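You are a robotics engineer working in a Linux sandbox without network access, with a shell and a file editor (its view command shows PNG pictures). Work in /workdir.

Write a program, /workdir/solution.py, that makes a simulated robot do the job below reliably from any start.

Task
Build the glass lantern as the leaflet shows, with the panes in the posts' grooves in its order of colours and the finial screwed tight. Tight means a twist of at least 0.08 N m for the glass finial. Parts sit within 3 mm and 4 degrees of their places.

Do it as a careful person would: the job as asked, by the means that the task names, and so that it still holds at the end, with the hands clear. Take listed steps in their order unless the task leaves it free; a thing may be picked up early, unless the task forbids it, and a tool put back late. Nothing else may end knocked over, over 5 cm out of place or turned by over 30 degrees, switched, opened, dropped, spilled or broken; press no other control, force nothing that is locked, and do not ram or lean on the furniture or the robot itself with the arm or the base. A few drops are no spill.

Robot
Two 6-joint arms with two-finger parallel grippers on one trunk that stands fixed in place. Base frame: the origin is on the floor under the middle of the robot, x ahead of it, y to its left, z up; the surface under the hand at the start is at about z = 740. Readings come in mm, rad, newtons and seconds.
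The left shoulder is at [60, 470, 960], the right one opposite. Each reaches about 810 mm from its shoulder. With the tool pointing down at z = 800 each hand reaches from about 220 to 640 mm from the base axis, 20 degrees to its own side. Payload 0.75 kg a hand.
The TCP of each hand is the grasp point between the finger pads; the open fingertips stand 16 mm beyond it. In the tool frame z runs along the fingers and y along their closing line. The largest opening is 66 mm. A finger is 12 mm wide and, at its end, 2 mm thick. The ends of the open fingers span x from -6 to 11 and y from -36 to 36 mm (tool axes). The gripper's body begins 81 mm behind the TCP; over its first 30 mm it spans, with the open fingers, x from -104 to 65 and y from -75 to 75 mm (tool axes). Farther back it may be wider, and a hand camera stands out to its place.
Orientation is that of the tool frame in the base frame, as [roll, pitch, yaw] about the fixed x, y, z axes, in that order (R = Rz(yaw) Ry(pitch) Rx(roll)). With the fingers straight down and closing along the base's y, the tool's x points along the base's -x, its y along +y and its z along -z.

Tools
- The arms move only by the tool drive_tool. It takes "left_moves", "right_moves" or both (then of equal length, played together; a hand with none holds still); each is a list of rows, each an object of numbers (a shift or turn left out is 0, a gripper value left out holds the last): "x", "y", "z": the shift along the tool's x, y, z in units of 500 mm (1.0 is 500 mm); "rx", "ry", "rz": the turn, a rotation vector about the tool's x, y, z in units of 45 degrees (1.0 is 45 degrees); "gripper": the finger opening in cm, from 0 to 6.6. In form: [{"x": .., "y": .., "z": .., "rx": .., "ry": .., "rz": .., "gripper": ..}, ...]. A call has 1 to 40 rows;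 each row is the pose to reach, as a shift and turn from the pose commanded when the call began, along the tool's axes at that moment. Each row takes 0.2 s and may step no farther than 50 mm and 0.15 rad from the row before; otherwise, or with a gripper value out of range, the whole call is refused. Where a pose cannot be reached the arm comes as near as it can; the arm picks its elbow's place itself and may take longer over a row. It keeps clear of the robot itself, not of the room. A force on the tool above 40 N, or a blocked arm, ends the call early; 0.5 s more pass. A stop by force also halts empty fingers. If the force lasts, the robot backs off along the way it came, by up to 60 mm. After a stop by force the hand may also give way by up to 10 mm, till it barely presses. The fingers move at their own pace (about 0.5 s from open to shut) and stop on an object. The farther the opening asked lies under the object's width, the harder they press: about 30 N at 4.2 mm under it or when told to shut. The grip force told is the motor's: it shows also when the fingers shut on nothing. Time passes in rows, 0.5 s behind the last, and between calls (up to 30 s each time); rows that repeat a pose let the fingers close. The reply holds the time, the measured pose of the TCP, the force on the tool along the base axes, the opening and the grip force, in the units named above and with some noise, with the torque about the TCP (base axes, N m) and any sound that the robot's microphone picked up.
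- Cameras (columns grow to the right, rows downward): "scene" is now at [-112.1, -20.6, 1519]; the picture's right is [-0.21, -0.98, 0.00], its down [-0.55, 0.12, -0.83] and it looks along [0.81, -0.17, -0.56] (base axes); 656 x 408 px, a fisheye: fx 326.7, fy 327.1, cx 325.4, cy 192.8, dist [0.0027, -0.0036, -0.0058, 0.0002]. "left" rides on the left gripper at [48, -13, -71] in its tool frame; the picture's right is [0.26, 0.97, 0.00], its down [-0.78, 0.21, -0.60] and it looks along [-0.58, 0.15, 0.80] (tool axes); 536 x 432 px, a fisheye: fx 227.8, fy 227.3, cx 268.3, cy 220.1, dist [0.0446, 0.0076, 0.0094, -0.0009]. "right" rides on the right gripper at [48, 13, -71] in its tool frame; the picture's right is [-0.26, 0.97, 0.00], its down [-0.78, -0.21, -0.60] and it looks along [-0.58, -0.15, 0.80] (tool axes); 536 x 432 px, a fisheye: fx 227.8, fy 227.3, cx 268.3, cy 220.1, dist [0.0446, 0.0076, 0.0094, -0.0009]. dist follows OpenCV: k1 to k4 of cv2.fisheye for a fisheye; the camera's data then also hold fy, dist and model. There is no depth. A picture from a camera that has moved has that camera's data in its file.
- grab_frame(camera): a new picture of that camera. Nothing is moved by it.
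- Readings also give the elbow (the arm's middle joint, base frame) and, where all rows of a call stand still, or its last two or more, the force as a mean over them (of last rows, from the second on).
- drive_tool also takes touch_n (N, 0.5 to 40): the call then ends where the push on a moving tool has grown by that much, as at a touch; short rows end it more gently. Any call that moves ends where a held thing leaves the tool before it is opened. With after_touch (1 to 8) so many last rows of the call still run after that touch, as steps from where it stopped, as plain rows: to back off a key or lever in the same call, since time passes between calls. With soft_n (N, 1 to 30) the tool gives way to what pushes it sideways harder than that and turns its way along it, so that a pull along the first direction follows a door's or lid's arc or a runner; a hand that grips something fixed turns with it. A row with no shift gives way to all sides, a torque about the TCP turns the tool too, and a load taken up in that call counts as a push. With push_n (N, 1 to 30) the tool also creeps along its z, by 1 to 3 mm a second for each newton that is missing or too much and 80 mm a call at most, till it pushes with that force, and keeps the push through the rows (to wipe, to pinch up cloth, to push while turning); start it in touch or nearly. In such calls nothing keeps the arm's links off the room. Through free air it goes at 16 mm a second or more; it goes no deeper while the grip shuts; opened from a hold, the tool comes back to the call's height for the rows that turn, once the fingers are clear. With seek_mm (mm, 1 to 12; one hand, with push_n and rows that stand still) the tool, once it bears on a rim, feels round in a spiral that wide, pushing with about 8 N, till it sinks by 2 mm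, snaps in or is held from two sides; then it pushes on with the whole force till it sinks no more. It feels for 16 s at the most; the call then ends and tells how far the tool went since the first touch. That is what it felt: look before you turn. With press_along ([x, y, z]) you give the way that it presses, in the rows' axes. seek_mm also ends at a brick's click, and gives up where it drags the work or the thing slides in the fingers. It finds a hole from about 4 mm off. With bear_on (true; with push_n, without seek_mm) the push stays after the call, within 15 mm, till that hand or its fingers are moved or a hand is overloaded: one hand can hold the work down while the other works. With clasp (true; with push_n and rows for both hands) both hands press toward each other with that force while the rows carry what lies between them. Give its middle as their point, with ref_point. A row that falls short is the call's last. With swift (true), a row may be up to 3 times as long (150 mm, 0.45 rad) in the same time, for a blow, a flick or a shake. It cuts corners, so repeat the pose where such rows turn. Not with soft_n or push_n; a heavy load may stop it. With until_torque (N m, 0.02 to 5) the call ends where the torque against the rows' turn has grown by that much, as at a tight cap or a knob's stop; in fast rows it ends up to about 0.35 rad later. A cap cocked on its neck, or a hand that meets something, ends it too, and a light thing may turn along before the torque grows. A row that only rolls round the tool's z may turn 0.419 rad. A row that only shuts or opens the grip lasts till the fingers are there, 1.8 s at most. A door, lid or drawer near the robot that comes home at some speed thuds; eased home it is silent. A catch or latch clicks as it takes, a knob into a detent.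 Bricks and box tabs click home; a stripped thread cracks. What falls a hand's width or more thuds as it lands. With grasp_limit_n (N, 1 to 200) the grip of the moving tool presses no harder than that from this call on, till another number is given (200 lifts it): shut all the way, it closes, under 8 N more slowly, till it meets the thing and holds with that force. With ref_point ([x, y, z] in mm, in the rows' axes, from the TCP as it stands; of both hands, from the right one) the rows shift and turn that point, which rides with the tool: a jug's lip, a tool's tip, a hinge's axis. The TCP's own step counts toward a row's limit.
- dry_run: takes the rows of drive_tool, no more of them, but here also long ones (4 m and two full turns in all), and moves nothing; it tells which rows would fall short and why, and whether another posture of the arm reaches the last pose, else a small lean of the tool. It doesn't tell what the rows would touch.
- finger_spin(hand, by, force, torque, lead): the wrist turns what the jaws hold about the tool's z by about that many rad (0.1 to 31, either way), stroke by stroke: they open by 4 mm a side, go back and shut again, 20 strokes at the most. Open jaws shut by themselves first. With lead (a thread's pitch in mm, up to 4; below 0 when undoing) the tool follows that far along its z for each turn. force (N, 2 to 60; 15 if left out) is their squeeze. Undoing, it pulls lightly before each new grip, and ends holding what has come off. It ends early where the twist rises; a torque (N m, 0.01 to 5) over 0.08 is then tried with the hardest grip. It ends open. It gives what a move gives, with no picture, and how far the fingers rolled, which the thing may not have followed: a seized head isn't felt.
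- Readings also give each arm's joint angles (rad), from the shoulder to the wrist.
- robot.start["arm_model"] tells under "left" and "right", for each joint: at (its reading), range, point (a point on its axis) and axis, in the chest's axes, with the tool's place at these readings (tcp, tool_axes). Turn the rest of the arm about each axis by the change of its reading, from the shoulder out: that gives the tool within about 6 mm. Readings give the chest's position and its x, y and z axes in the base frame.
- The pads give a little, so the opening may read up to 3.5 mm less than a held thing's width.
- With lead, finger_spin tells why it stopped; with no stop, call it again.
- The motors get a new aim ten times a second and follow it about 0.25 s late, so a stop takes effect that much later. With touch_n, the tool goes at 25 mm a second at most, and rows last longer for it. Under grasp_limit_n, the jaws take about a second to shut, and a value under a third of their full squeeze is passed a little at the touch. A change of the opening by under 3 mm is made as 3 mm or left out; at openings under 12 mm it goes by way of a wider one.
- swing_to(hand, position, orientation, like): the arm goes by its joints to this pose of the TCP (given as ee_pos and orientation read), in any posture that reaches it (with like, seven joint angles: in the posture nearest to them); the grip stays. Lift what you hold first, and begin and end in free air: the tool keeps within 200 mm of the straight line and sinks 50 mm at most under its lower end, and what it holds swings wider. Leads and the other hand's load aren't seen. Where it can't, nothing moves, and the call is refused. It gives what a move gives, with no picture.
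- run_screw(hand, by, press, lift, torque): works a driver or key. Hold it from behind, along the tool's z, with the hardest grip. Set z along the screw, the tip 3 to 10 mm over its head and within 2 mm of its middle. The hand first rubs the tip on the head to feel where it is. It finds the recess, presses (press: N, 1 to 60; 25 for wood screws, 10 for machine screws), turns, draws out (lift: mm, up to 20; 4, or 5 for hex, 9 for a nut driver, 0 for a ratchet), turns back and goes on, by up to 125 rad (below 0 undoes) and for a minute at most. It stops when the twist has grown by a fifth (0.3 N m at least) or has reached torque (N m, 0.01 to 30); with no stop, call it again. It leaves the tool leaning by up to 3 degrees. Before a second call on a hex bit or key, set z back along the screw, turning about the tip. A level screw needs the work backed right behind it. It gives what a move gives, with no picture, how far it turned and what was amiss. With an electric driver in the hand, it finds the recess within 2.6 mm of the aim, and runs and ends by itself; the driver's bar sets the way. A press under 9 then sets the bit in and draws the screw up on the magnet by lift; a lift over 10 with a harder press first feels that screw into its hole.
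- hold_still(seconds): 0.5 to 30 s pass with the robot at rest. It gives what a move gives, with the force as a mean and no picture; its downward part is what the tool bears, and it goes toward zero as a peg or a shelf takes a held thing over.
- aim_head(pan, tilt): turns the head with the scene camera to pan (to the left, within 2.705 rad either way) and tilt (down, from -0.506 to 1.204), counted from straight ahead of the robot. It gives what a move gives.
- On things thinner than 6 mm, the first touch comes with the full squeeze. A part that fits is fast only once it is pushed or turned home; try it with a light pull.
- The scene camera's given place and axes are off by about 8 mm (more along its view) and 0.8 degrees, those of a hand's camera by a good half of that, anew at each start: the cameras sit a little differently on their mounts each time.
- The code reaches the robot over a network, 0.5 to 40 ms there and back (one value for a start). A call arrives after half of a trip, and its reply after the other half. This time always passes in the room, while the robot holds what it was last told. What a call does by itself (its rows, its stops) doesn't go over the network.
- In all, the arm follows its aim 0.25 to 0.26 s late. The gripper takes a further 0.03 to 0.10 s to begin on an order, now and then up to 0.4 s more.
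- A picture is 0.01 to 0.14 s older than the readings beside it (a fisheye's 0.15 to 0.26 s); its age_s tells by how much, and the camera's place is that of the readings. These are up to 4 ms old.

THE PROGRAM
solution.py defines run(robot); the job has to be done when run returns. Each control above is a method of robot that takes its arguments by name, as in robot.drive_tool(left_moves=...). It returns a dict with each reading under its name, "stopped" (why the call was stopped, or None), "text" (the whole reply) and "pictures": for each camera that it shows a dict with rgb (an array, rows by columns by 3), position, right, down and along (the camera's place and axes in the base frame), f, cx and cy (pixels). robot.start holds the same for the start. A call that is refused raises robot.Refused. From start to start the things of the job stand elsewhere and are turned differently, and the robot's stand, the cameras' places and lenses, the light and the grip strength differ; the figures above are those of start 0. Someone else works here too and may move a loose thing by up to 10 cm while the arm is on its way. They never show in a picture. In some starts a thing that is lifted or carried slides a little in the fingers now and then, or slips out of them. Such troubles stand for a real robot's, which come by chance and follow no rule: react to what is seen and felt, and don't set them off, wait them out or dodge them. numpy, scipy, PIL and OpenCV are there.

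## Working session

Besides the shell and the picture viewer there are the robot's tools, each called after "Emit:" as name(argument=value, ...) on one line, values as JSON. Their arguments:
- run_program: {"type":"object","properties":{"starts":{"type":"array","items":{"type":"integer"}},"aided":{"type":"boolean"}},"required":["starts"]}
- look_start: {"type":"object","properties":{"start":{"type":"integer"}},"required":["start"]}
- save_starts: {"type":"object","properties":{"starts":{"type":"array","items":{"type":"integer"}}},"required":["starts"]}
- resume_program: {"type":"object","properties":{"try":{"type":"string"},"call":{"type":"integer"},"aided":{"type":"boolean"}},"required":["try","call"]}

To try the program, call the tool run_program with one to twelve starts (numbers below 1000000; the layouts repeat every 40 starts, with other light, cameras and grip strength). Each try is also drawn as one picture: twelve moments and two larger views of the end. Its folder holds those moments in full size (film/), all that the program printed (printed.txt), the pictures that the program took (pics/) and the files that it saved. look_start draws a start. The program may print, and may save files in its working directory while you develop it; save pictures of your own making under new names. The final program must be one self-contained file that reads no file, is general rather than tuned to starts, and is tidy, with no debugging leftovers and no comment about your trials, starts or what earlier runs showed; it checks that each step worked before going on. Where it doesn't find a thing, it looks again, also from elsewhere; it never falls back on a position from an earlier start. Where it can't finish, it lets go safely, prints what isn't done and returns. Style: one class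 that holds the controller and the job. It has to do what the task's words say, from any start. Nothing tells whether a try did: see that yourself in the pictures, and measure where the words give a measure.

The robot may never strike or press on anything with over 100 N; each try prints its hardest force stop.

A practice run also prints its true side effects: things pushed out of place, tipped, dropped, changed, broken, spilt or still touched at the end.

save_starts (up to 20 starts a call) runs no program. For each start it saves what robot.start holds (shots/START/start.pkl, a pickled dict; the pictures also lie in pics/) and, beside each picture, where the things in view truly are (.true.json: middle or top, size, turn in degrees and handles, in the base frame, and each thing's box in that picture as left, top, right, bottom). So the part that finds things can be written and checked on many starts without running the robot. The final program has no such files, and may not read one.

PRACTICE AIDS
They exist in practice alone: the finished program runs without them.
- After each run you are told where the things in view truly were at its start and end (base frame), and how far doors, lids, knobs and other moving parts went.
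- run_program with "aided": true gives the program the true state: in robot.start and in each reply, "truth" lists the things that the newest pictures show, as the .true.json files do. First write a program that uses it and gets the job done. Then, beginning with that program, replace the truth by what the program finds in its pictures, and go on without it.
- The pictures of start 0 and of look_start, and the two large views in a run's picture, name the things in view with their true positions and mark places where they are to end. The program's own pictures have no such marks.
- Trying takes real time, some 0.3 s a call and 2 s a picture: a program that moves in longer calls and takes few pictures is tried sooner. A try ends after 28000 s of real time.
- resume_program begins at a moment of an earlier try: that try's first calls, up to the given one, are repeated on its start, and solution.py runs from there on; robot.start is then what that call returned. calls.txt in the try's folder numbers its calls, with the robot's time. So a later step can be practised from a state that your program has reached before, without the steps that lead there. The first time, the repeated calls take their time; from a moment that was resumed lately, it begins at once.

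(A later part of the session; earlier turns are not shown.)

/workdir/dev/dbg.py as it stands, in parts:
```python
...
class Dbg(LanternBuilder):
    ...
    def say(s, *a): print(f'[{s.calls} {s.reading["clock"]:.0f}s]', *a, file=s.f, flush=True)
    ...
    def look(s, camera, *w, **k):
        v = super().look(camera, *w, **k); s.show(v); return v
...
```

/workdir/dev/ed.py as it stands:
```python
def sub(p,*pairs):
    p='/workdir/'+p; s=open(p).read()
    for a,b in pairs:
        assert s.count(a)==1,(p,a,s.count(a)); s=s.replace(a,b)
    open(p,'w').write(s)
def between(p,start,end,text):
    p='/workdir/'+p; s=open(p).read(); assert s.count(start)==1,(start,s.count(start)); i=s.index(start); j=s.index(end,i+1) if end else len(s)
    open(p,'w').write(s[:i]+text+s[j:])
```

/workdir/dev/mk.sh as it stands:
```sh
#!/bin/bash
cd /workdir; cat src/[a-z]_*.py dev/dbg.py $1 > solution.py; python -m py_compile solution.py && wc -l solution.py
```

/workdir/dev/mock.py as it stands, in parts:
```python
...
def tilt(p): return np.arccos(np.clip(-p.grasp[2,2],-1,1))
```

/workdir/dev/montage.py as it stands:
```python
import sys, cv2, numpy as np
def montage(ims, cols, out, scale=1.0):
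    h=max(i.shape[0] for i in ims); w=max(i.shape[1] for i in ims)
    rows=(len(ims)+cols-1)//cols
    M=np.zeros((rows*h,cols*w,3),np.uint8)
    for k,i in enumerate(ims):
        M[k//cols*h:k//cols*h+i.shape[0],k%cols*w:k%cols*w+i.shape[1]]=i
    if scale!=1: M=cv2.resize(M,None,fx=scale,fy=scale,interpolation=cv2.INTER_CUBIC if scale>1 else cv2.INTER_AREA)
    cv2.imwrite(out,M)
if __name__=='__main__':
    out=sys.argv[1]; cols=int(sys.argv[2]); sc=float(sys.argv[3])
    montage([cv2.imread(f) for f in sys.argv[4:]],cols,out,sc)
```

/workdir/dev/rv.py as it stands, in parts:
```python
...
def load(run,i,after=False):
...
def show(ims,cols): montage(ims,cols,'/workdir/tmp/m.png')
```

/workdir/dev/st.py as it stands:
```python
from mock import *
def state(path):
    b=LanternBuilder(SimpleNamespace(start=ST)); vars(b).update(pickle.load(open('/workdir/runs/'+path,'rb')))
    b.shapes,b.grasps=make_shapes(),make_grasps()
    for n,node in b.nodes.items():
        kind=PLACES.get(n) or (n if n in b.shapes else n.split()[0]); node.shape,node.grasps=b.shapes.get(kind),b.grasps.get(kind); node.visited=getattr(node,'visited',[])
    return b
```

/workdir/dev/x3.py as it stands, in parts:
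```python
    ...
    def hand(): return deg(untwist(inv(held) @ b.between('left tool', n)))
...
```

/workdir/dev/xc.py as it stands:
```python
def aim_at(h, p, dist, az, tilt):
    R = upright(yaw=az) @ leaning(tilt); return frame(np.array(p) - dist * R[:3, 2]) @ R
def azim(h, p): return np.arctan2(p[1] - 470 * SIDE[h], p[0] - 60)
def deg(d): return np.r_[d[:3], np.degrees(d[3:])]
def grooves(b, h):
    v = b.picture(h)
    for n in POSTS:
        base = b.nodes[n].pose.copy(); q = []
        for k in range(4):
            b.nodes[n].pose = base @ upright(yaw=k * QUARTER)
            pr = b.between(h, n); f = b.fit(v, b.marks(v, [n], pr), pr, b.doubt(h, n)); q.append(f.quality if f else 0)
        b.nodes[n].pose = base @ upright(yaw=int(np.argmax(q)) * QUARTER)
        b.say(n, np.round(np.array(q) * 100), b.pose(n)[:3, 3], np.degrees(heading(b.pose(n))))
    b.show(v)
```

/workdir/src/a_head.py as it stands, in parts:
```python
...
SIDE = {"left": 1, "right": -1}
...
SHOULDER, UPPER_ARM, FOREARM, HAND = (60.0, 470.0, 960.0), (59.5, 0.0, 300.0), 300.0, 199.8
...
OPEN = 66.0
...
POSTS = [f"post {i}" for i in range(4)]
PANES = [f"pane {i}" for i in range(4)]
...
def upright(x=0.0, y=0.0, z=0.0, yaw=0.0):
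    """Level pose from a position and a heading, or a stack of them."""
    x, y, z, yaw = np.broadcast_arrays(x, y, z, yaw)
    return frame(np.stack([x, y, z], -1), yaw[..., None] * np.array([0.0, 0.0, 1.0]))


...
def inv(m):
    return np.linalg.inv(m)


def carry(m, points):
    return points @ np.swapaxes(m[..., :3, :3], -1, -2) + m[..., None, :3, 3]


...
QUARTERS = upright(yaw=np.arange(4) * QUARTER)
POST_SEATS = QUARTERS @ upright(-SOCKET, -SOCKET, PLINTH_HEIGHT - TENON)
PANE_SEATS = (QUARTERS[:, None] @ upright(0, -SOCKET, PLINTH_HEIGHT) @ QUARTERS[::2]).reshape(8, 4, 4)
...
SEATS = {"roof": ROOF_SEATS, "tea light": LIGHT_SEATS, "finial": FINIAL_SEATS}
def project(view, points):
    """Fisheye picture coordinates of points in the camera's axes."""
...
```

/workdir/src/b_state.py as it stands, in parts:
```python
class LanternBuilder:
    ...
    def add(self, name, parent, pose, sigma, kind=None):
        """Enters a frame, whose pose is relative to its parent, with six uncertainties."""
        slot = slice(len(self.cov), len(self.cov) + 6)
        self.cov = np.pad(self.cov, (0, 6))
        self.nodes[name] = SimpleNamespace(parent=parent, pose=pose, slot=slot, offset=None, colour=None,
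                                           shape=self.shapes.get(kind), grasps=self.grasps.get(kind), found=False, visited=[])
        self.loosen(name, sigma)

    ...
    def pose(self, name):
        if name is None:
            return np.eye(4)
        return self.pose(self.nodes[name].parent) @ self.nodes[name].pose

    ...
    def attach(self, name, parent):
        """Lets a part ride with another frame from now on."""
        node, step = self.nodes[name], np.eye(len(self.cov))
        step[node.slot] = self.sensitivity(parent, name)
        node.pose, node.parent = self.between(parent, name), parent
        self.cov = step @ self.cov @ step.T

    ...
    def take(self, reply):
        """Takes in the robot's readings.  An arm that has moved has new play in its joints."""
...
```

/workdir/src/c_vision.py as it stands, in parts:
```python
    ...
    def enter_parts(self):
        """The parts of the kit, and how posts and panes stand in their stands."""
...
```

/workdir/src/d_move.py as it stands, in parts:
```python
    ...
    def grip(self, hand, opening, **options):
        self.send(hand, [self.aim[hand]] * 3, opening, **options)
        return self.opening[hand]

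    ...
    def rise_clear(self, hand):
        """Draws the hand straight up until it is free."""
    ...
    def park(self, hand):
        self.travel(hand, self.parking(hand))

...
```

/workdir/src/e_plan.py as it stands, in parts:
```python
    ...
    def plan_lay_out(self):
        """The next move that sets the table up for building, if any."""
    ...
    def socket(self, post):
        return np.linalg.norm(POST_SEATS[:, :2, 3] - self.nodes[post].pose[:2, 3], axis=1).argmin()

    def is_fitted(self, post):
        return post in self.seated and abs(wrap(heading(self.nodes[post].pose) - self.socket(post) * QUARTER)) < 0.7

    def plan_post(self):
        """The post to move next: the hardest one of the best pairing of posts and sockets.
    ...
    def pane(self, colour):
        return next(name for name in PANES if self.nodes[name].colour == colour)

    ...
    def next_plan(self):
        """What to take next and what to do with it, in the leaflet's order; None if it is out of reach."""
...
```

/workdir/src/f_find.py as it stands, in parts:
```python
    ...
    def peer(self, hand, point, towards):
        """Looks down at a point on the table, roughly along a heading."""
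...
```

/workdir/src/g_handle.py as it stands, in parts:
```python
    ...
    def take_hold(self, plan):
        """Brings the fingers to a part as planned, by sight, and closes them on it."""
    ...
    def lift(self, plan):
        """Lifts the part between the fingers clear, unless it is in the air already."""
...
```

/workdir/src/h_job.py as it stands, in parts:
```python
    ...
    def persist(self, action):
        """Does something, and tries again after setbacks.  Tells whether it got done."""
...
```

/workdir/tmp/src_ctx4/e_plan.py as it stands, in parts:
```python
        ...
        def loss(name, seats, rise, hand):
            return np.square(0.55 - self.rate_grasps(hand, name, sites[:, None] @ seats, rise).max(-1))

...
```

View /workdir/tmp/m.png

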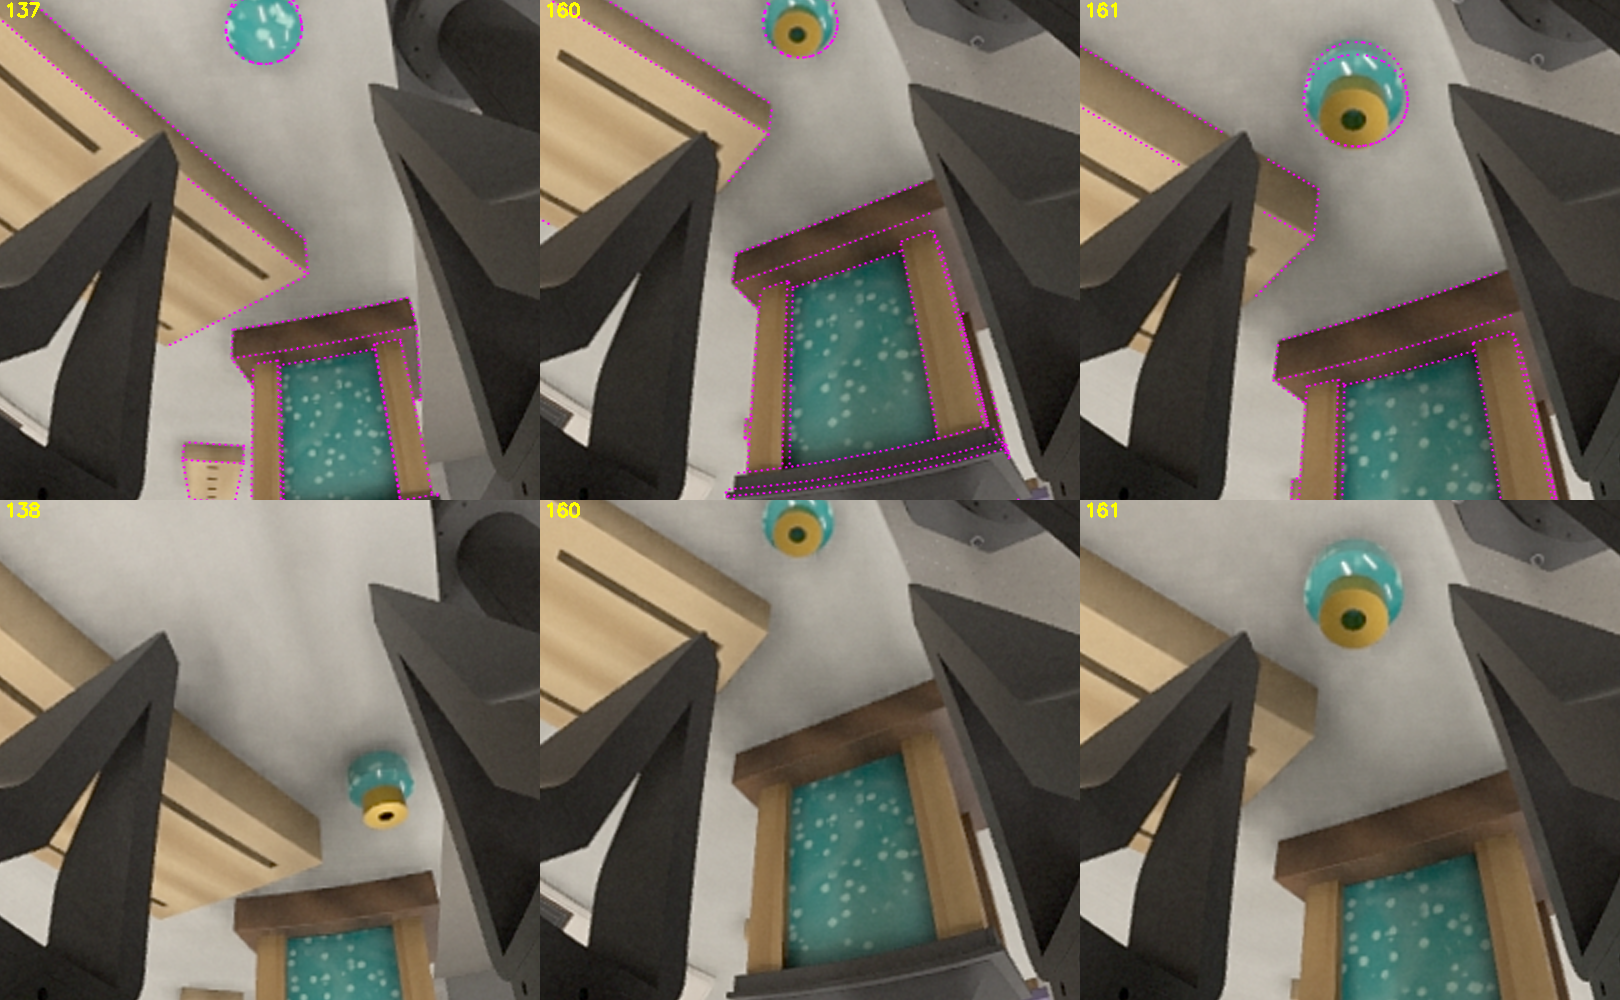

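```bash
cd /workdir/dev && cat > e2.py <<'E'
from ed import *
between('src/e_plan.py','    def plan_post','    def pane(self','''    def plan_post(self):
        """The post to move next: the hardest one of the best pairing of posts and sockets.

        A post may first be set in the wrong way round, to be taken anew.  One that bars the others changes its socket."""
        taken = {self.socket(n): n for n in POSTS if n in self.seated}
        waiting = tuple(n for n in POSTS if n not in self.seated)

        @cache
        def plan_for(name, k, without=()):
            seats, bonus = POST_SEATS[k] @ QUARTERS, np.array([0, -0.5, -0.65, -0.5])
            if taken.get(k) == name:
                bonus[np.einsum("kij,ij->k", seats, self.nodes[name].pose).argmax()] = -np.inf
            return self.plan(name, seats, 35, self.insert, "plinth", bonus, without=without)

        def cost(name, k):
            if taken.get(k) == name and self.is_fitted(name):
                return 0
            plan = plan_for(name, k, waiting)
            return 0.01 + loss(plan.merit) + 0.25 * self.is_fitted(name) + 0.2 * self.moves[name, k] if plan else 9

        pairings = sorted(permutations(range(4)), key=lambda order: sum(map(cost, POSTS, order)))
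        for movers, order in product((waiting, taken.values()), pairings):
            pairs = [(n, k) for n, k in zip(POSTS, order) if n in movers and taken.get(k, n) == n and cost(n, k)]
            for pair in sorted(pairs, key=lambda pair: -cost(*pair)):
                if plan := plan_for(*pair):
                    self.moves[pair] += 1
                    return plan
        return None

''')
E
PYTHONPATH=. python e2.py; cat > q3.py <<'E'
from st import *
for f in sys.argv[1:]:
    b=state(f); o=''
    for i in range(14):
        t=time.time(); p=b.next_plan()
        if p is None: o+='NONE'; break
        if p.name not in POSTS+['tea light']: break
        o+=f'{p.name}{p.hand[0]}{tilt(p)*10:.0f}:{p.score*100:.0f}'; b.nodes[p.name].parent,b.nodes[p.name].pose='plinth',p.seat; b.seated.add(p.name)
        o+=(f'>{b.socket(p.name)}{"" if b.is_fitted(p.name) else "x"}' if p.name in POSTS else '')+f' {time.time()-t:.1f}s | '
    print(o)
E
python q3.py 029_start359/state{16,64,120,143}.pkl; cat rv.py; grep -n "def marks" -A3 ../src/c_vision.py | head; cat o4.py | head -40
```

```text
tea lightr2:55 1.0s | post 2l6:32>0 1.0s | post 0l5:47>2 0.0s | post 1l5:51>3 0.1s | post 0r3:53>1 0.1s | post 3l9:12>2x 0.1s | post 3r5:50>2 0.0s | 
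post 0l5:46>2 0.0s | post 1l5:51>3 0.1s | post 0r3:54>1 0.1s | post 3l9:12>2x 0.1s | post 3r5:50>2 0.0s | 
post 0r3:54>1 0.1s | post 3l9:12>2x 0.1s | post 3r5:51>2 0.0s | 
post 3l9:12>2x 0.1s | post 3r5:51>2 0.0s | 
# reload a recorded look offline
import sys,glob,json,pickle,time
src=''.join(open(f).read() for f in sorted(glob.glob('/workdir/src/[a-z]_*.py'))); exec(compile(src,'src','exec'))
np.set_printoptions(precision=2,suppress=True,linewidth=200)
ST=pickle.load(open('/workdir/shots/0/start.pkl','rb'))
def deg(d): return np.r_[d[:3],np.degrees(d[3:])]
def load(run,i,after=False):
    d=pickle.load(open(f'/workdir/runs/{run}/v{i:03d}.pkl','rb')); s=pickle.loads(d['before'])
    b=LanternBuilder(SimpleNamespace(start=ST,grab_frame=lambda camera:{'pictures':{camera:d['data']}})); vars(b).update(s)
    for n,node in b.nodes.items():
        kind=n if n in b.shapes else n.split()[0]; node.shape,node.grasps=b.shapes.get(kind),b.grasps.get(kind)
        if after: node.pose=inv(d['poses'][node.parent])@d['poses'][n] if node.parent else d['poses'][n]
    b.log=[]; b.report=lambda v,n,m,ft,seen: b.log.append(f"{n} {len(m.points)} q{ft.quality:.2f} c{ft.colour:.2f} s{ft.surprise:.0f}{'' if seen else ' NO'}")
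    b.note=lambda *a: b.log.append(' '.join(str(deg(x).round(1) if np.shape(x)==(6,) else round(x,2) if isinstance(x,float) else x) for x in a))
    b.d=d; return b,d['camera']
def draw(b,view,sc=2,crop=None,names=None,gamma=.7):
    im=cv2.resize((255*(b.d['data']['rgb'][:,:,::-1]/255.)**gamma).astype(np.uint8),None,fx=sc,fy=sc,interpolation=cv2.INTER_CUBIC)
    for n in b.parts() if names is None else names:
        P=b.between(view.camera,n); m=b.marks(view,[n],P)
        for u in (project(view,carry(P,m.points))+.5)*sc-.5: cv2.circle(im,(int(u[0]*16),int(u[1]*16)),12,(255,0,255),-1,cv2.LINE_AA,4)
    if isinstance(crop,tuple):
        n,z,r=crop; c=project(view,carry(b.between(view.camera,n),np.array([[0,0,z]])))[0]; c=np.clip(c,r,np.array(view.open.shape[::-1])-r).astype(int); crop=[*(c-r),*(c+r)]
    if crop: im=np.ascontiguousarray(im[int(crop[1]*sc):int(crop[3]*sc),int(crop[0]*sc):int(crop[2]*sc)])
    return im
from montage import montage
def show(ims,cols): montage(ims,cols,'/workdir/tmp/m.png')
38:    def marks(self, view, names, pose, spacing=3.0):
39-        """Edge points and coloured points of the parts that show if the first has this pose in the camera."""
40-        eye, back = inv(pose)[:3, 3], inv(self.pose(names[0]))
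41-        edges, paint = [], {}
from off import *
import time
def go(s):
    views,st,T=pickle.load(open(f'/workdir/tmp/sv{s}.pkl','rb')); b=LanternBuilder.__new__(LanternBuilder); vars(b).update(st); b.note=lambda *a:None; out=''
    for v in views: v.colours={k:np.float32(c) for k,c in v.colours.items()}; v.gaps=np.float32(v.gaps)
    N=[n for n in LARGE if n in T]; off=np.mean([b.pose(n)[:2,3]-T[n]['centre'][:2] for n in N],0)
    for idx,names in (([0],LARGE),([0,1,2],LARGE[:2]),([0,1,2,3,5,9],SMALL)):
      V=[views[i] for i in idx]
      for n in names:
        R=[]; b.report_search=lambda n,g,sc: R.extend(zip(g,sc)); t=time.time(); b.search(n,V); o=f'{s} {len(V)} {n[:3]} {time.time()-t:.1f}s'
        for g,sc in R:
            e=np.linalg.norm(g[:2,3]-off-T[n]['centre'][:2]) if n in T else np.linalg.norm(g[:2,3]-b.pose(n)[:2,3]) if n in LARGE else -1
            o+=f" | {'OK ' if 0<=e<20 else '   '}{sc:.2f}"
        out+=o+'\n'
    return out
if __name__=='__main__':
    from multiprocessing import Pool
    L=''.join(Pool(2).imap(go,[45,49,56,58,59,60,67,71,77,79,81,82])).split('\n'); print('\n'.join(sorted(L,key=lambda l:l[3:8])))
```

```bash
cd /workdir/dev && cat > x13.py <<'E'
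class Dropper(Dbg):
    """Test only: opens the hand in mid-carry."""
    drop = None
    def bring(s, hand, name, pose):
        s.armed = s.drop is not None
        try: super().bring(hand, name, pose)
        finally: s.armed = False
    def play(s, hand, rows, end, **o):
        if getattr(s, 'armed', False) and len(rows) > 4:
            k = int(np.clip(s.drop * len(rows), 1, len(rows) - 3)); s.drop = None; s.armed = False
            rows = [dict(r) for r in rows[:k + 3]]
            for r in rows[k:]: r['gripper'] = min(6.6, s.opening[hand] / 10 + 2.5)
            s.take(s.robot.drive_tool(**{f'{hand}_moves': rows})); s.aim[hand] = s.joints[hand]
            s.say('TESTDROP', s.held.name, k, s.pose(s.held.name)[:3, 3])
            return 'the held thing left the tool'
        return super().play(hand, rows, end, **o)
Dbg = Dropper
E
cat > x14.py <<'E'
KEY = {'post': 'corner post', 'pane': 'lantern pane', 'tea': 'tea light', 'finial': 'finial'}
def job(b):
    b.enter_parts(); b.persist(b.unfold); b.persist(b.survey)
    rs = np.random.default_rng(int(abs(b.pose('plinth')[0, 3]) * 1000) % 100000)
    for _ in range(6):
        if not b.plan_lay_out(): break
        b.persist(b.step)
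    for name in ('finial', 'tea light', POSTS[0], b.pane('blue'), POSTS[2]):
        try:
            if name in POSTS: p = b.plan(name, (POST_SEATS[:, None] @ QUARTERS).reshape(-1, 4, 4), 35, None, 'plinth'); h = 39
            elif name in PANES: p = b.plan(name, PANE_SEATS, 125, None, 'plinth'); h = 140
            else: p = b.plan(name, SEATS[name], 30, None, 'plinth'); h = 33
            if p is None: continue
            b.take_hold(p); b.lift(p); b.drop = rs.uniform(0.1, 0.6)
            try: b.bring(p.hand, name, b.pose('plinth') @ p.seat @ upright(z=h))
            except Setback: pass
            at = b.pose(name)[:3, 3].copy(); b.held = None; b.attach(name, None); b.nodes[name].found = False
            b.grip(p.hand, OPEN); b.rise_clear(p.hand); b.park(p.hand)
            n0 = b.n + 1
            for c in ('scene', *SIDE): b.look(c)
            T = [t for t in b.truth if KEY[name.split()[0]] in t['name']]
            b.look('scene'); T = [t for t in b.truth if KEY[name.split()[0]] in t['name']]
            T = sorted([t for t in T if t['centre'][2] < 800 or abs(t['tilt']) > 5], key=lambda t: np.hypot(*(np.array(t['centre'][:2]) - at[:2])))
            b.say('FELL', name, at, [(t['centre'], t['yaw'], t['tilt']) for t in T[:1]], 'views', n0)
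            x, y = T[0]['centre'][:2] if T else at[:2]; hand = 'left' if y > 0 else 'right'
            for d in (-0.6, 0.6): b.peer(hand, (x, y), np.arctan2(y - SIDE[hand] * SHOULDER[1], x - SHOULDER[0]) + d)
            b.park(hand)
        except Setback as e:
            b.say('SETBACK', e); b.persist(b.recover)
E
cd .. && dev/mk.sh "dev/xc.py dev/x13.py dev/x14.py"
```

```text
1833 solution.py
```

Emit:
run_program(starts=[0,1,4,5,7,10,12,13], aided=true)

```text
start 0: the program ran to its end; ended at 246 s after 159 calls; force stops 0; side effects: none; picture: runs/030_start0/film.png
truly, at the start (base frame, mm): lantern plinth middle [474.0, 9.0, 755.0], turned 16.0 degrees; grooved corner post middle [498.0, 343.0, 812.0], turned -86.0 degrees; grooved corner post middle [502.0, 288.0, 812.0], turned -86.0 degrees; grooved corner post middle [505.0, 233.0, 812.0], turned 4.0 degrees; grooved corner post middle [509.0, 178.0, 812.0], turned -176.0 degrees; teal lantern pane middle [567.0, -211.0, 802.0], turned -121.0 degrees; yellow lantern pane middle [498.0, -170.0, 802.0], turned -121.0 degrees; red lantern pane middle [506.0, -305.0, 802.0], turned -121.0 degrees; blue lantern pane middle [441.0, -266.0, 802.0], turned -121.0 degrees; battery tea light middle [330.0, -102.0, 759.0], turned 74.0 degrees; lantern roof middle [355.0, 293.0, 765.0], turned 135.0 degrees; glass finial middle [294.0, 59.0, 754.0], turned -148.0 degrees; pane stand middle [502.0, -237.0, 753.0], turned -121.0 degrees; post stand middle [503.0, 261.0, 751.0], turned -86.0 degrees
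truly, at the end (base frame, mm): lantern plinth middle [304.0, 11.0, 755.0], turned 100.0 degrees; grooved corner post middle [414.0, 340.0, 759.0], turned -127.0 degrees; grooved corner post middle [500.0, 289.0, 812.0], turned -86.0 degrees; grooved corner post middle [431.0, 84.0, 749.0], turned -1.0 degrees; grooved corner post middle [508.0, 179.0, 812.0], turned -176.0 degrees; teal lantern pane middle [567.0, -211.0, 802.0], turned -121.0 degrees; yellow lantern pane middle [498.0, -170.0, 802.0], turned -121.0 degrees; red lantern pane middle [506.0, -305.0, 802.0], turned -121.0 degrees; blue lantern pane middle [379.0, -207.0, 742.0], turned -112.0 degrees; battery tea light middle [330.0, -102.0, 759.0], turned 74.0 degrees; lantern roof middle [355.0, 293.0, 765.0], turned 135.0 degrees; glass finial middle [308.0, 135.0, 754.0], turned 165.0 degrees; post stand middle [502.0, 261.0, 751.0], turned -86.0 degrees; pane stand middle [502.0, -237.0, 753.0], turned -121.0 degrees

start 1: the program ran to its end; ended at 250 s after 161 calls; force stops 0; side effects: none; picture: runs/030_start1/film.png
truly, at the start (base frame, mm): lantern plinth middle [452.0, 86.0, 755.0], turned -6.0 degrees; grooved corner post middle [563.0, 426.0, 812.0], turned -98.0 degrees; grooved corner post middle [555.0, 372.0, 812.0], turned -98.0 degrees; grooved corner post middle [547.0, 318.0, 812.0], turned -8.0 degrees; grooved corner post middle [539.0, 263.0, 812.0], turned 172.0 degrees; teal lantern pane middle [411.0, -72.0, 802.0], turned -67.0 degrees; yellow lantern pane middle [337.0, -103.0, 802.0], turned -67.0 degrees; red lantern pane middle [451.0, -176.0, 802.0], turned -67.0 degrees; blue lantern pane middle [380.0, -206.0, 802.0], turned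 -67.0 degrees; battery tea light middle [303.0, 153.0, 759.0], turned -163.0 degrees; lantern roof middle [388.0, 283.0, 765.0], turned 48.0 degrees; glass finial middle [573.0, 79.0, 754.0], turned -50.0 degrees; pane stand middle [394.0, -139.0, 753.0], turned -67.0 degrees; post stand middle [551.0, 345.0, 751.0], turned -98.0 degrees
truly, at the end (base frame, mm): lantern plinth middle [319.0, 40.0, 755.0], turned 21.0 degrees; grooved corner post middle [493.0, 436.0, 763.0], turned -98.0 degrees; grooved corner post middle [554.0, 372.0, 812.0], turned -98.0 degrees; grooved corner post middle [548.0, 287.0, 822.0], turned -9.0 degrees; grooved corner post middle [538.0, 255.0, 813.0], turned 172.0 degrees; teal lantern pane middle [412.0, -71.0, 802.0], turned -67.0 degrees; yellow lantern pane middle [337.0, -103.0, 802.0], turned -67.0 degrees; red lantern pane middle [451.0, -176.0, 802.0], turned -67.0 degrees; blue lantern pane middle [395.0, -79.0, 818.0], turned -67.0 degrees; battery tea light middle [317.0, 95.0, 783.0], turned -166.0 degrees; lantern roof middle [388.0, 283.0, 765.0], turned 48.0 degrees; glass finial middle [474.0, 338.0, 754.0], turned 36.0 degrees; post stand middle [550.0, 345.0, 751.0], turned -98.0 degrees

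start 4: the program ran to its end; ended at 287 s after 172 calls; force stops 0; side effects: none; picture: runs/030_start4/film.png
truly, at the start (base frame, mm): lantern plinth middle [535.0, 28.0, 755.0], turned 29.0 degrees; grooved corner post middle [577.0, 352.0, 812.0], turned -111.0 degrees; grooved corner post middle [557.0, 300.0, 812.0], turned -111.0 degrees; grooved corner post middle [538.0, 249.0, 812.0], turned -21.0 degrees; grooved corner post middle [519.0, 198.0, 812.0], turned 159.0 degrees; teal lantern pane middle [478.0, -141.0, 802.0], turned -84.0 degrees; yellow lantern pane middle [399.0, -150.0, 802.0], turned -84.0 degrees; red lantern pane middle [487.0, -253.0, 802.0], turned -84.0 degrees; blue lantern pane middle [411.0, -261.0, 802.0], turned -84.0 degrees; battery tea light middle [304.0, -167.0, 759.0], turned 22.0 degrees; lantern roof middle [371.0, 258.0, 765.0], turned 36.0 degrees; glass finial middle [358.0, -37.0, 754.0], turned 97.0 degrees; pane stand middle [443.0, -201.0, 753.0], turned -84.0 degrees; post stand middle [548.0, 275.0, 751.0], turned -111.0 degrees
truly, at the end (base frame, mm): lantern plinth middle [314.0, -14.0, 755.0], turned -80.0 degrees; grooved corner post middle [576.0, 352.0, 812.0], turned -111.0 degrees; grooved corner post middle [419.0, -24.0, 762.0], turned -80.0 degrees; grooved corner post middle [537.0, 249.0, 812.0], turned -21.0 degrees; grooved corner post middle [448.0, 122.0, 749.0], turned 126.0 degrees; teal lantern pane middle [478.0, -141.0, 802.0], turned -84.0 degrees; yellow lantern pane middle [399.0, -150.0, 802.0], turned -84.0 degrees; red lantern pane middle [487.0, -253.0, 802.0], turned -84.0 degrees; blue lantern pane middle [411.0, -262.0, 802.0], turned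 -84.0 degrees; battery tea light middle [315.0, -157.0, 759.0], turned 21.0 degrees; lantern roof middle [371.0, 258.0, 765.0], turned 36.0 degrees; glass finial middle [356.0, -208.0, 754.0], turned 92.0 degrees; pane stand middle [443.0, -201.0, 753.0], turned -84.0 degrees
Setback: stopped in row 18 (left hand): the held thing left the tool; the commanded pose is now the measured one

start 5: the program ran to its end; ended at 188 s after 122 calls; force stops 0; side effects: none; picture: runs/030_start5/film.png
truly, at the start (base frame, mm): lantern plinth middle [487.0, 67.0, 755.0], turned -172.0 degrees; grooved corner post middle [589.0, 357.0, 812.0], turned -104.0 degrees; grooved corner post middle [576.0, 304.0, 812.0], turned -104.0 degrees; grooved corner post middle [562.0, 251.0, 812.0], turned -14.0 degrees; grooved corner post middle [549.0, 197.0, 812.0], turned 166.0 degrees; teal lantern pane middle [543.0, -88.0, 802.0], turned -97.0 degrees; yellow lantern pane middle [464.0, -79.0, 802.0], turned -97.0 degrees; red lantern pane middle [527.0, -199.0, 802.0], turned -97.0 degrees; blue lantern pane middle [451.0, -190.0, 802.0], turned -97.0 degrees; battery tea light middle [331.0, -280.0, 759.0], turned -107.0 degrees; lantern roof middle [311.0, 189.0, 765.0], turned 49.0 degrees; pane stand middle [495.0, -139.0, 753.0], turned -97.0 degrees
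truly, at the end (base frame, mm): lantern plinth middle [310.0, -31.0, 755.0], turned -170.0 degrees; grooved corner post middle [396.0, 104.0, 749.0], turned -71.0 degrees; grooved corner post middle [576.0, 304.0, 812.0], turned -104.0 degrees; grooved corner post middle [446.0, 57.0, 754.0], turned -13.0 degrees; grooved corner post middle [549.0, 197.0, 812.0], turned 166.0 degrees; teal lantern pane middle [543.0, -88.0, 802.0], turned -97.0 degrees; yellow lantern pane middle [464.0, -79.0, 802.0], turned -97.0 degrees; red lantern pane middle [527.0, -199.0, 802.0], turned -97.0 degrees; blue lantern pane middle [275.0, -161.0, 742.0], turned -59.0 degrees; battery tea light middle [293.0, -352.0, 759.0], turned -109.0 degrees; lantern roof middle [311.0, 189.0, 765.0], turned 49.0 degrees

start 7: the program ran to its end; ended at 243 s after 150 calls; force stops 0; side effects: none; picture: runs/030_start7/film.png
truly, at the start (base frame, mm): lantern plinth middle [363.0, 52.0, 755.0], turned 82.0 degrees; grooved corner post middle [555.0, 251.0, 812.0], turned -85.0 degrees; grooved corner post middle [560.0, 197.0, 812.0], turned -85.0 degrees; grooved corner post middle [564.0, 142.0, 812.0], turned 5.0 degrees; grooved corner post middle [569.0, 87.0, 812.0], turned -175.0 degrees; teal lantern pane middle [530.0, -135.0, 802.0], turned -93.0 degrees; yellow lantern pane middle [450.0, -130.0, 802.0], turned -93.0 degrees; red lantern pane middle [520.0, -246.0, 802.0], turned -93.0 degrees; blue lantern pane middle [443.0, -242.0, 802.0], turned -93.0 degrees; battery tea light middle [478.0, 3.0, 759.0], turned -165.0 degrees; lantern roof middle [329.0, 233.0, 765.0], turned -129.0 degrees; glass finial middle [286.0, -197.0, 754.0],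 turned 38.0 degrees; pane stand middle [485.0, -188.0, 753.0], turned -93.0 degrees
truly, at the end (base frame, mm): lantern plinth middle [310.0, -72.0, 755.0], turned 90.0 degrees; grooved corner post middle [553.0, 253.0, 812.0], turned -85.0 degrees; grooved corner post middle [558.0, 198.0, 812.0], turned -85.0 degrees; grooved corner post middle [451.0, 51.0, 749.0], turned 133.0 degrees; grooved corner post middle [568.0, 88.0, 812.0], turned -175.0 degrees; teal lantern pane middle [530.0, -135.0, 802.0], turned -93.0 degrees; yellow lantern pane middle [450.0, -130.0, 802.0], turned -93.0 degrees; red lantern pane middle [520.0, -246.0, 802.0], turned -93.0 degrees; blue lantern pane middle [444.0, -243.0, 802.0], turned -93.0 degrees; battery tea light middle [351.0, -59.0, 783.0], turned -154.0 degrees; lantern roof middle [329.0, 233.0, 765.0], turned -129.0 degrees; glass finial middle [327.0, -182.0, 753.0], turned 120.0 degrees

start 10: the program ran to its end; ended at 284 s after 182 calls; force stops 0; side effects: none; picture: runs/030_start10/film.png
truly, at the start (base frame, mm): lantern plinth middle [514.0, -34.0, 755.0], turned 125.0 degrees; grooved corner post middle [503.0, 278.0, 812.0], turned -72.0 degrees; grooved corner post middle [520.0, 225.0, 812.0], turned -72.0 degrees; grooved corner post middle [538.0, 173.0, 812.0], turned 18.0 degrees; grooved corner post middle [555.0, 121.0, 812.0], turned -162.0 degrees; teal lantern pane middle [547.0, -214.0, 802.0], turned -94.0 degrees; yellow lantern pane middle [467.0, -208.0, 802.0], turned -94.0 degrees; red lantern pane middle [536.0, -326.0, 802.0], turned -94.0 degrees; blue lantern pane middle [459.0, -320.0, 802.0], turned -94.0 degrees; battery tea light middle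 [313.0, -59.0, 759.0], turned 116.0 degrees; lantern roof middle [345.0, 83.0, 765.0], turned -95.0 degrees; glass finial middle [334.0, -171.0, 754.0], turned 60.0 degrees; post stand middle [529.0, 199.0, 751.0], turned -72.0 degrees; pane stand middle [501.0, -267.0, 753.0], turned -94.0 degrees
truly, at the end (base frame, mm): lantern plinth middle [305.0, -62.0, 755.0], turned 90.0 degrees; grooved corner post middle [394.0, 182.0, 749.0], turned -77.0 degrees; grooved corner post middle [520.0, 225.0, 812.0], turned -72.0 degrees; grooved corner post middle [396.0, 12.0, 749.0], turned 85.0 degrees; grooved corner post middle [555.0, 121.0, 812.0], turned -161.0 degrees; teal lantern pane middle [547.0, -214.0, 802.0], turned -94.0 degrees; yellow lantern pane middle [467.0, -208.0, 802.0], turned -94.0 degrees; red lantern pane middle [536.0, -326.0, 802.0], turned -94.0 degrees; blue lantern pane middle [395.0, -244.0, 756.0], turned -94.0 degrees; battery tea light middle [334.0, -162.0, 759.0], turned 123.0 degrees; lantern roof middle [345.0, 83.0, 765.0], turned -95.0 degrees; glass finial middle [371.0, -326.0, 754.0], turned 65.0 degrees; pane stand middle [501.0, -267.0, 753.0], turned -94.0 degrees

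start 12: the program ran to its end; ended at 257 s after 170 calls; force stops 0; side effects: none; picture: runs/030_start12/film.png
truly, at the start (base frame, mm): lantern plinth middle [481.0, 36.0, 755.0], turned 8.0 degrees; grooved corner post middle [569.0, 324.0, 812.0], turned -94.0 degrees; grooved corner post middle [565.0, 269.0, 812.0], turned -94.0 degrees; grooved corner post middle [560.0, 214.0, 812.0], turned -4.0 degrees; grooved corner post middle [556.0, 159.0, 812.0], turned 176.0 degrees; teal lantern pane middle [453.0, -112.0, 802.0], turned -65.0 degrees; yellow lantern pane middle [380.0, -146.0, 802.0], turned -65.0 degrees; red lantern pane middle [497.0, -215.0, 802.0], turned -65.0 degrees; blue lantern pane middle [428.0, -247.0, 802.0], turned -65.0 degrees; battery tea light middle [301.0, -118.0, 759.0], turned 82.0 degrees; lantern roof middle [315.0, 173.0, 765.0], turned 172.0 degrees; glass finial middle [583.0, -96.0, 754.0], turned -133.0 degrees; pane stand middle [439.0, -180.0, 753.0], turned -65.0 degrees
truly, at the end (base frame, mm): lantern plinth middle [296.0, 5.0, 755.0], turned 11.0 degrees; grooved corner post middle [493.0, 346.0, 749.0], turned -172.0 degrees; grooved corner post middle [563.0, 269.0, 812.0], turned -93.0 degrees; grooved corner post middle [332.0, 95.0, 749.0], turned 79.0 degrees; grooved corner post middle [556.0, 159.0, 812.0], turned 176.0 degrees; teal lantern pane middle [454.0, -111.0, 802.0], turned -65.0 degrees; yellow lantern pane middle [380.0, -146.0, 802.0], turned -65.0 degrees; red lantern pane middle [501.0, -213.0, 802.0], turned -65.0 degrees; blue lantern pane middle [443.0, -167.0, 812.0], turned -65.0 degrees; battery tea light middle [251.0, -89.0, 759.0], turned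 178.0 degrees; lantern roof middle [315.0, 173.0, 765.0], turned 172.0 degrees; glass finial middle [497.0, -339.0, 754.0], turned -128.0 degrees

start 13: the program ran to its end; ended at 237 s after 147 calls; force stops 0; side effects: none; picture: runs/030_start13/film.png
truly, at the start (base frame, mm): lantern plinth middle [372.0, 15.0, 755.0], turned 58.0 degrees; grooved corner post middle [526.0, 270.0, 812.0], turned -70.0 degrees; grooved corner post middle [545.0, 218.0, 812.0], turned -70.0 degrees; grooved corner post middle [565.0, 167.0, 812.0], turned 20.0 degrees; grooved corner post middle [584.0, 115.0, 812.0], turned -160.0 degrees; teal lantern pane middle [582.0, -164.0, 802.0], turned -95.0 degrees; yellow lantern pane middle [503.0, -157.0, 802.0], turned -95.0 degrees; red lantern pane middle [569.0, -275.0, 802.0], turned -95.0 degrees; blue lantern pane middle [493.0, -268.0, 802.0], turned -95.0 degrees; battery tea light middle [401.0, -248.0, 759.0], turned -136.0 degrees; lantern roof middle [379.0, 294.0, 765.0], turned 44.0 degrees; glass finial middle [326.0, -267.0, 754.0], turned 73.0 degrees; pane stand middle [536.0, -216.0, 753.0], turned -95.0 degrees; post stand middle [555.0, 192.0, 751.0], turned -70.0 degrees
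truly, at the end (base frame, mm): lantern plinth middle [292.0, -16.0, 755.0], turned 90.0 degrees; grooved corner post middle [346.0, 104.0, 749.0], turned 85.0 degrees; grooved corner post middle [544.0, 218.0, 812.0], turned -69.0 degrees; grooved corner post middle [460.0, 48.0, 749.0], turned 129.0 degrees; grooved corner post middle [583.0, 115.0, 812.0], turned -159.0 degrees; teal lantern pane middle [582.0, -164.0, 802.0], turned -95.0 degrees; yellow lantern pane middle [503.0, -157.0, 802.0], turned -95.0 degrees; red lantern pane middle [569.0, -275.0, 802.0], turned -95.0 degrees; blue lantern pane middle [391.0, -199.0, 742.0], turned -98.0 degrees; battery tea light middle [389.0, -134.0, 759.0], turned -146.0 degrees; lantern roof middle [379.0, 294.0, 765.0], turned 44.0 degrees; glass finial middle [348.0, -121.0, 754.0], turned 79.0 degrees
```

```bash
cd /workdir; for s in 0 1 4 5 7 10 12 13; do echo "== $s"; grep -E "FELL|SETBACK|left the tool|DROP " runs/030_start$s/dbg.txt | grep -v TESTDROP | cut -c1-170; done; grep -B8 -A3 "left the tool" runs/030_start4/dbg.txt | cut -c1-200 | head -20
```

```text
== 0
[66 103s] FELL finial [309.6  24.9 921.8] [([308.0, 135.0, 754.0], 165.0, 180)] views 25
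[88 137s] FELL tea light [311.8 -15.5 823.7] [([330.0, -102.0, 759.0], 74.0, 0)] views 35
[110 170s] FELL post 0 [448.9 205.4 940.1] [([414.0, 340.0, 759.0], -127.0, 99)] views 45
[132 200s] FELL pane 1 [ 397.8 -140.2  833. ] [([379.0, -207.0, 742.0], -112.0, 90)] views 55
[154 233s] FELL post 2 [362.7  80.4 941.1] [([431.0, 84.0, 749.0], -1.0, 90)] views 65
== 1
[64 104s] FELL finial [457.9 237.  876.8] [([474.0, 338.0, 754.0], 36.0, 0)] views 24
[88 139s] FELL tea light [313.2  41.6 790.5] [([317.0, 95.0, 783.0], -166.0, 0)] views 35
[110 171s] FELL post 0 [554.  353.7 934.9] [([494.0, 436.0, 763.0], -98.0, 103)] views 45
[134 205s] FELL pane 3 [318.3 -15.7 984.8] [([395.0, -79.0, 818.0], -67.0, 24)] views 56
[156 239s] FELL post 2 [536.  276.9 942.9] [([548.0, 287.0, 822.0], -9.0, 24)] views 66
== 4
[46 83s] REPLY drive_tool {} stopped in row 18 (left hand): the held thing left the tool; the commanded pose is now the measured one | left joints allow a turn about the 
[46 89s] NOTE SETBACK stopped in row 18 (left hand): the held thing left the tool; the commanded pose is now the measured one F [ 0.  -0.5  0.3]
[47 90s] NOTE DROP plinth [333.8 -18.9 916.4] F [ 0.1 -1.   0.1]
[76 139s] SETBACK the finial is not seen where it should be
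[99 170s] FELL tea light [ 315.4 -102.3  850.7] [([315.0, -157.0, 759.0], 21.0, 0)] views 38
[121 204s] FELL post 0 [348.4  36.7 806.2] [([451.0, 123.0, 749.0], 126.0, 90)] views 48
[143 237s] FELL pane 1 [ 390.8 -158.8  936.8] [] views 58
[167 273s] FELL post 2 [352.9  32.5 912. ] [([419.0, -24.0, 762.0], -80.0, 74)] views 69
== 5
[36 67s] SETBACK the tea light is not seen where it should be
[63 100s] FELL post 0 [410.3  61.3 943.6] [([396.0, 104.0, 749.0], -71.0, 90)] views 25
[90 137s] FELL pane 1 [275.7 -36.4 905. ] [([275.0, -161.0, 742.0], -59.0, 90)] views 37
[117 174s] FELL post 2 [406.1  56.9 930.5] [([446.0, 57.0, 754.0], -13.0, 95)] views 49
== 7
[47 82s] FELL finial [319.3 -88.3 913.9] [([327.0, -182.0, 753.0], 120.0, 66)] views 17
[74 123s] FELL tea light [315.1 -75.8 803.5] [([351.0, -59.0, 783.0], -154.0, 0)] views 29
[96 158s] FELL post 0 [504.1 151.6 928.5] [] views 39
[118 190s] FELL pane 3 [ 444.8 -208.6  910.7] [] views 49
[145 229s] FELL post 2 [430.   30.3 817. ] [([451.0, 51.0, 749.0], 133.0, 90)] views 61
== 10
[87 137s] FELL finial [ 395.8 -232.1  894.4] [([371.0, -326.0, 754.0], 65.0, 0)] views 33
[109 170s] FELL tea light [311.  -61.2 790.7] [([334.0, -162.0, 759.0], 123.0, 0)] views 43
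[131 203s] FELL post 0 [432.7 121.2 942.9] [([394.0, 182.0, 749.0], -77.0, 90)] views 53
[155 236s] FELL pane 3 [ 429.8 -144.4  964.5] [([395.0, -244.0, 756.0], -94.0, 104)] views 64
[177 270s] FELL post 2 [352.5 -17.4 820.1] [([396.0, 12.0, 749.0], 85.0, 90)] views 74
== 12
[70 109s] FELL finial [ 482.1 -230.7  901.4] [([497.0, -339.0, 754.0], -128.0, 0)] views 26
[94 143s] FELL tea light [288.1   6.6 793. ] [([251.0, -89.0, 759.0], 178.0, 0)] views 37
[116 176s] FELL post 0 [506.6 186.5 935. ] [([493.0, 346.0, 749.0], -172.0, 90)] views 47
[138 207s] FELL pane 3 [360.9 -87.1 957.8] [([443.0, -167.0, 812.0], -65.0, 37)] views 57
[165 245s] FELL post 2 [327.6  60.2 943.5] [([332.0, 95.0, 749.0], 79.0, 90)] views 69
== 13
[47 85s] FELL finial [306.4 -28.6 924.2] [([348.0, -121.0, 754.0], 79.0, 0)] views 17
[74 121s] FELL tea light [351.8 -92.3 791.9] [([400.0, -159.0, 759.0], -135.0, 0)] views 29
[98 157s] FELL post 0 [344.1   7.9 892.7] [([346.0, 104.0, 749.0], 85.0, 90)] views 40
[120 189s] FELL pane 3 [ 395.4 -112.8  842.5] [([391.0, -199.0, 742.0], -98.0, 90)] views 50
[142 223s] FELL post 2 [437.4  39.7 816.9] [([460.0, 48.0, 749.0], 129.0, 90)] views 60
[35 63s] DUMP 35
[35 63s] NOTE PLAN plinth set_down left 0.41 0.45 [314. -24. 740.] F [ 0.7 -0.7 -1.9]
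[38 76s] look 15 left plinth 488 q0.83 c0.91 s3, pane stand 127 q0.64 c0.48 s2
[40 78s] look 16 left plinth 366 q0.85 c0.89 s2
[42 80s] look 17 left plinth 304 q0.90 c0.78 s1
[42 80s] NOTE pick plinth [-1.8 -0.8 -0.2 -0.4 -0.4  0.4] F [-3.3  3.5  1.9]
[43 81s] NOTE width 44.2 30.8 F [-1.4  1.8  2.5]
[45 83s] look 18 left pane stand 54 q0.62 c0.69 s1, plinth 302 q0.89 c0.82 s1
[46 83s] REPLY drive_tool {} stopped in row 18 (left hand): the held thing left the tool; the commanded pose is now the measured one | left joints allow a turn about the tool's z of: [1.571, -4.363] h
[46 89s] NOTE SETBACK stopped in row 18 (left hand): the held thing left the tool; the commanded pose is now the measured one F [ 0.  -0.5  0.3]
[47 90s] NOTE DROP plinth [333.8 -18.9 916.4] F [ 0.1 -1.   0.1]
[51 98s] look 19 scene plinth 399 q0.64 c0.67 s1, plinth 124 q0.01 c0.02 s0 NO, roof 148 q0.70 c0.97 s2, pane stand 256 q0.77 c0.90 s4, post stand 314 q0.70 c0.73 s1, tea light 30 q0.89 c0.82 s0, fini
[52 98s] look 20 left plinth 372 q0.67 c0.64 s0, plinth 111 q0.00 c0.02 s0 NO, roof 201 q0.80 c0.97 s1, pane stand 188 q0.69 c0.57 s0, post stand 344 q0.78 c0.84 s1, tea light 29 q0.78 c0.82 s0, finia
```

```bash
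cd /workdir/dev && cat > v1.py <<'E'
from rv import *
ims=[]
for run,ids,key,c in (('030_start0',(26,29,30),'finial',(308,135,754)),('030_start7',(18,21,22),'finial',(327,-182,753)),('030_start0',(66,69,70),'post',(431,84,749)),('030_start0',(46,49,50),'post',(414,340,759))):
    for i in ids:
        b,cam=load(run,i,True); d=b.d['data']; view=SimpleNamespace(dist=d['dist'],focal=np.array([d['f'],d['fy']]),centre=np.array([d['cx'],d['cy']]))
        P=inv(b.d['poses'][cam]); p=carry(P,np.array([c],float)); u=project(view,p)[0]; r=int((30 if key=='finial' else 85)*d['f']/np.linalg.norm(p))
        im=(255*(d['rgb'][:,:,::-1]/255.)**.7).astype(np.uint8); im=cv2.resize(cv2.getRectSubPix(im,(2*r,2*r),tuple(u)),(260,260),interpolation=cv2.INTER_CUBIC); cv2.putText(im,f'{i} {cam}',(4,16),0,.5,(0,255,255),1); ims.append(im)
show(ims,6)
E
python v1.py
```

```text
(no output)
```

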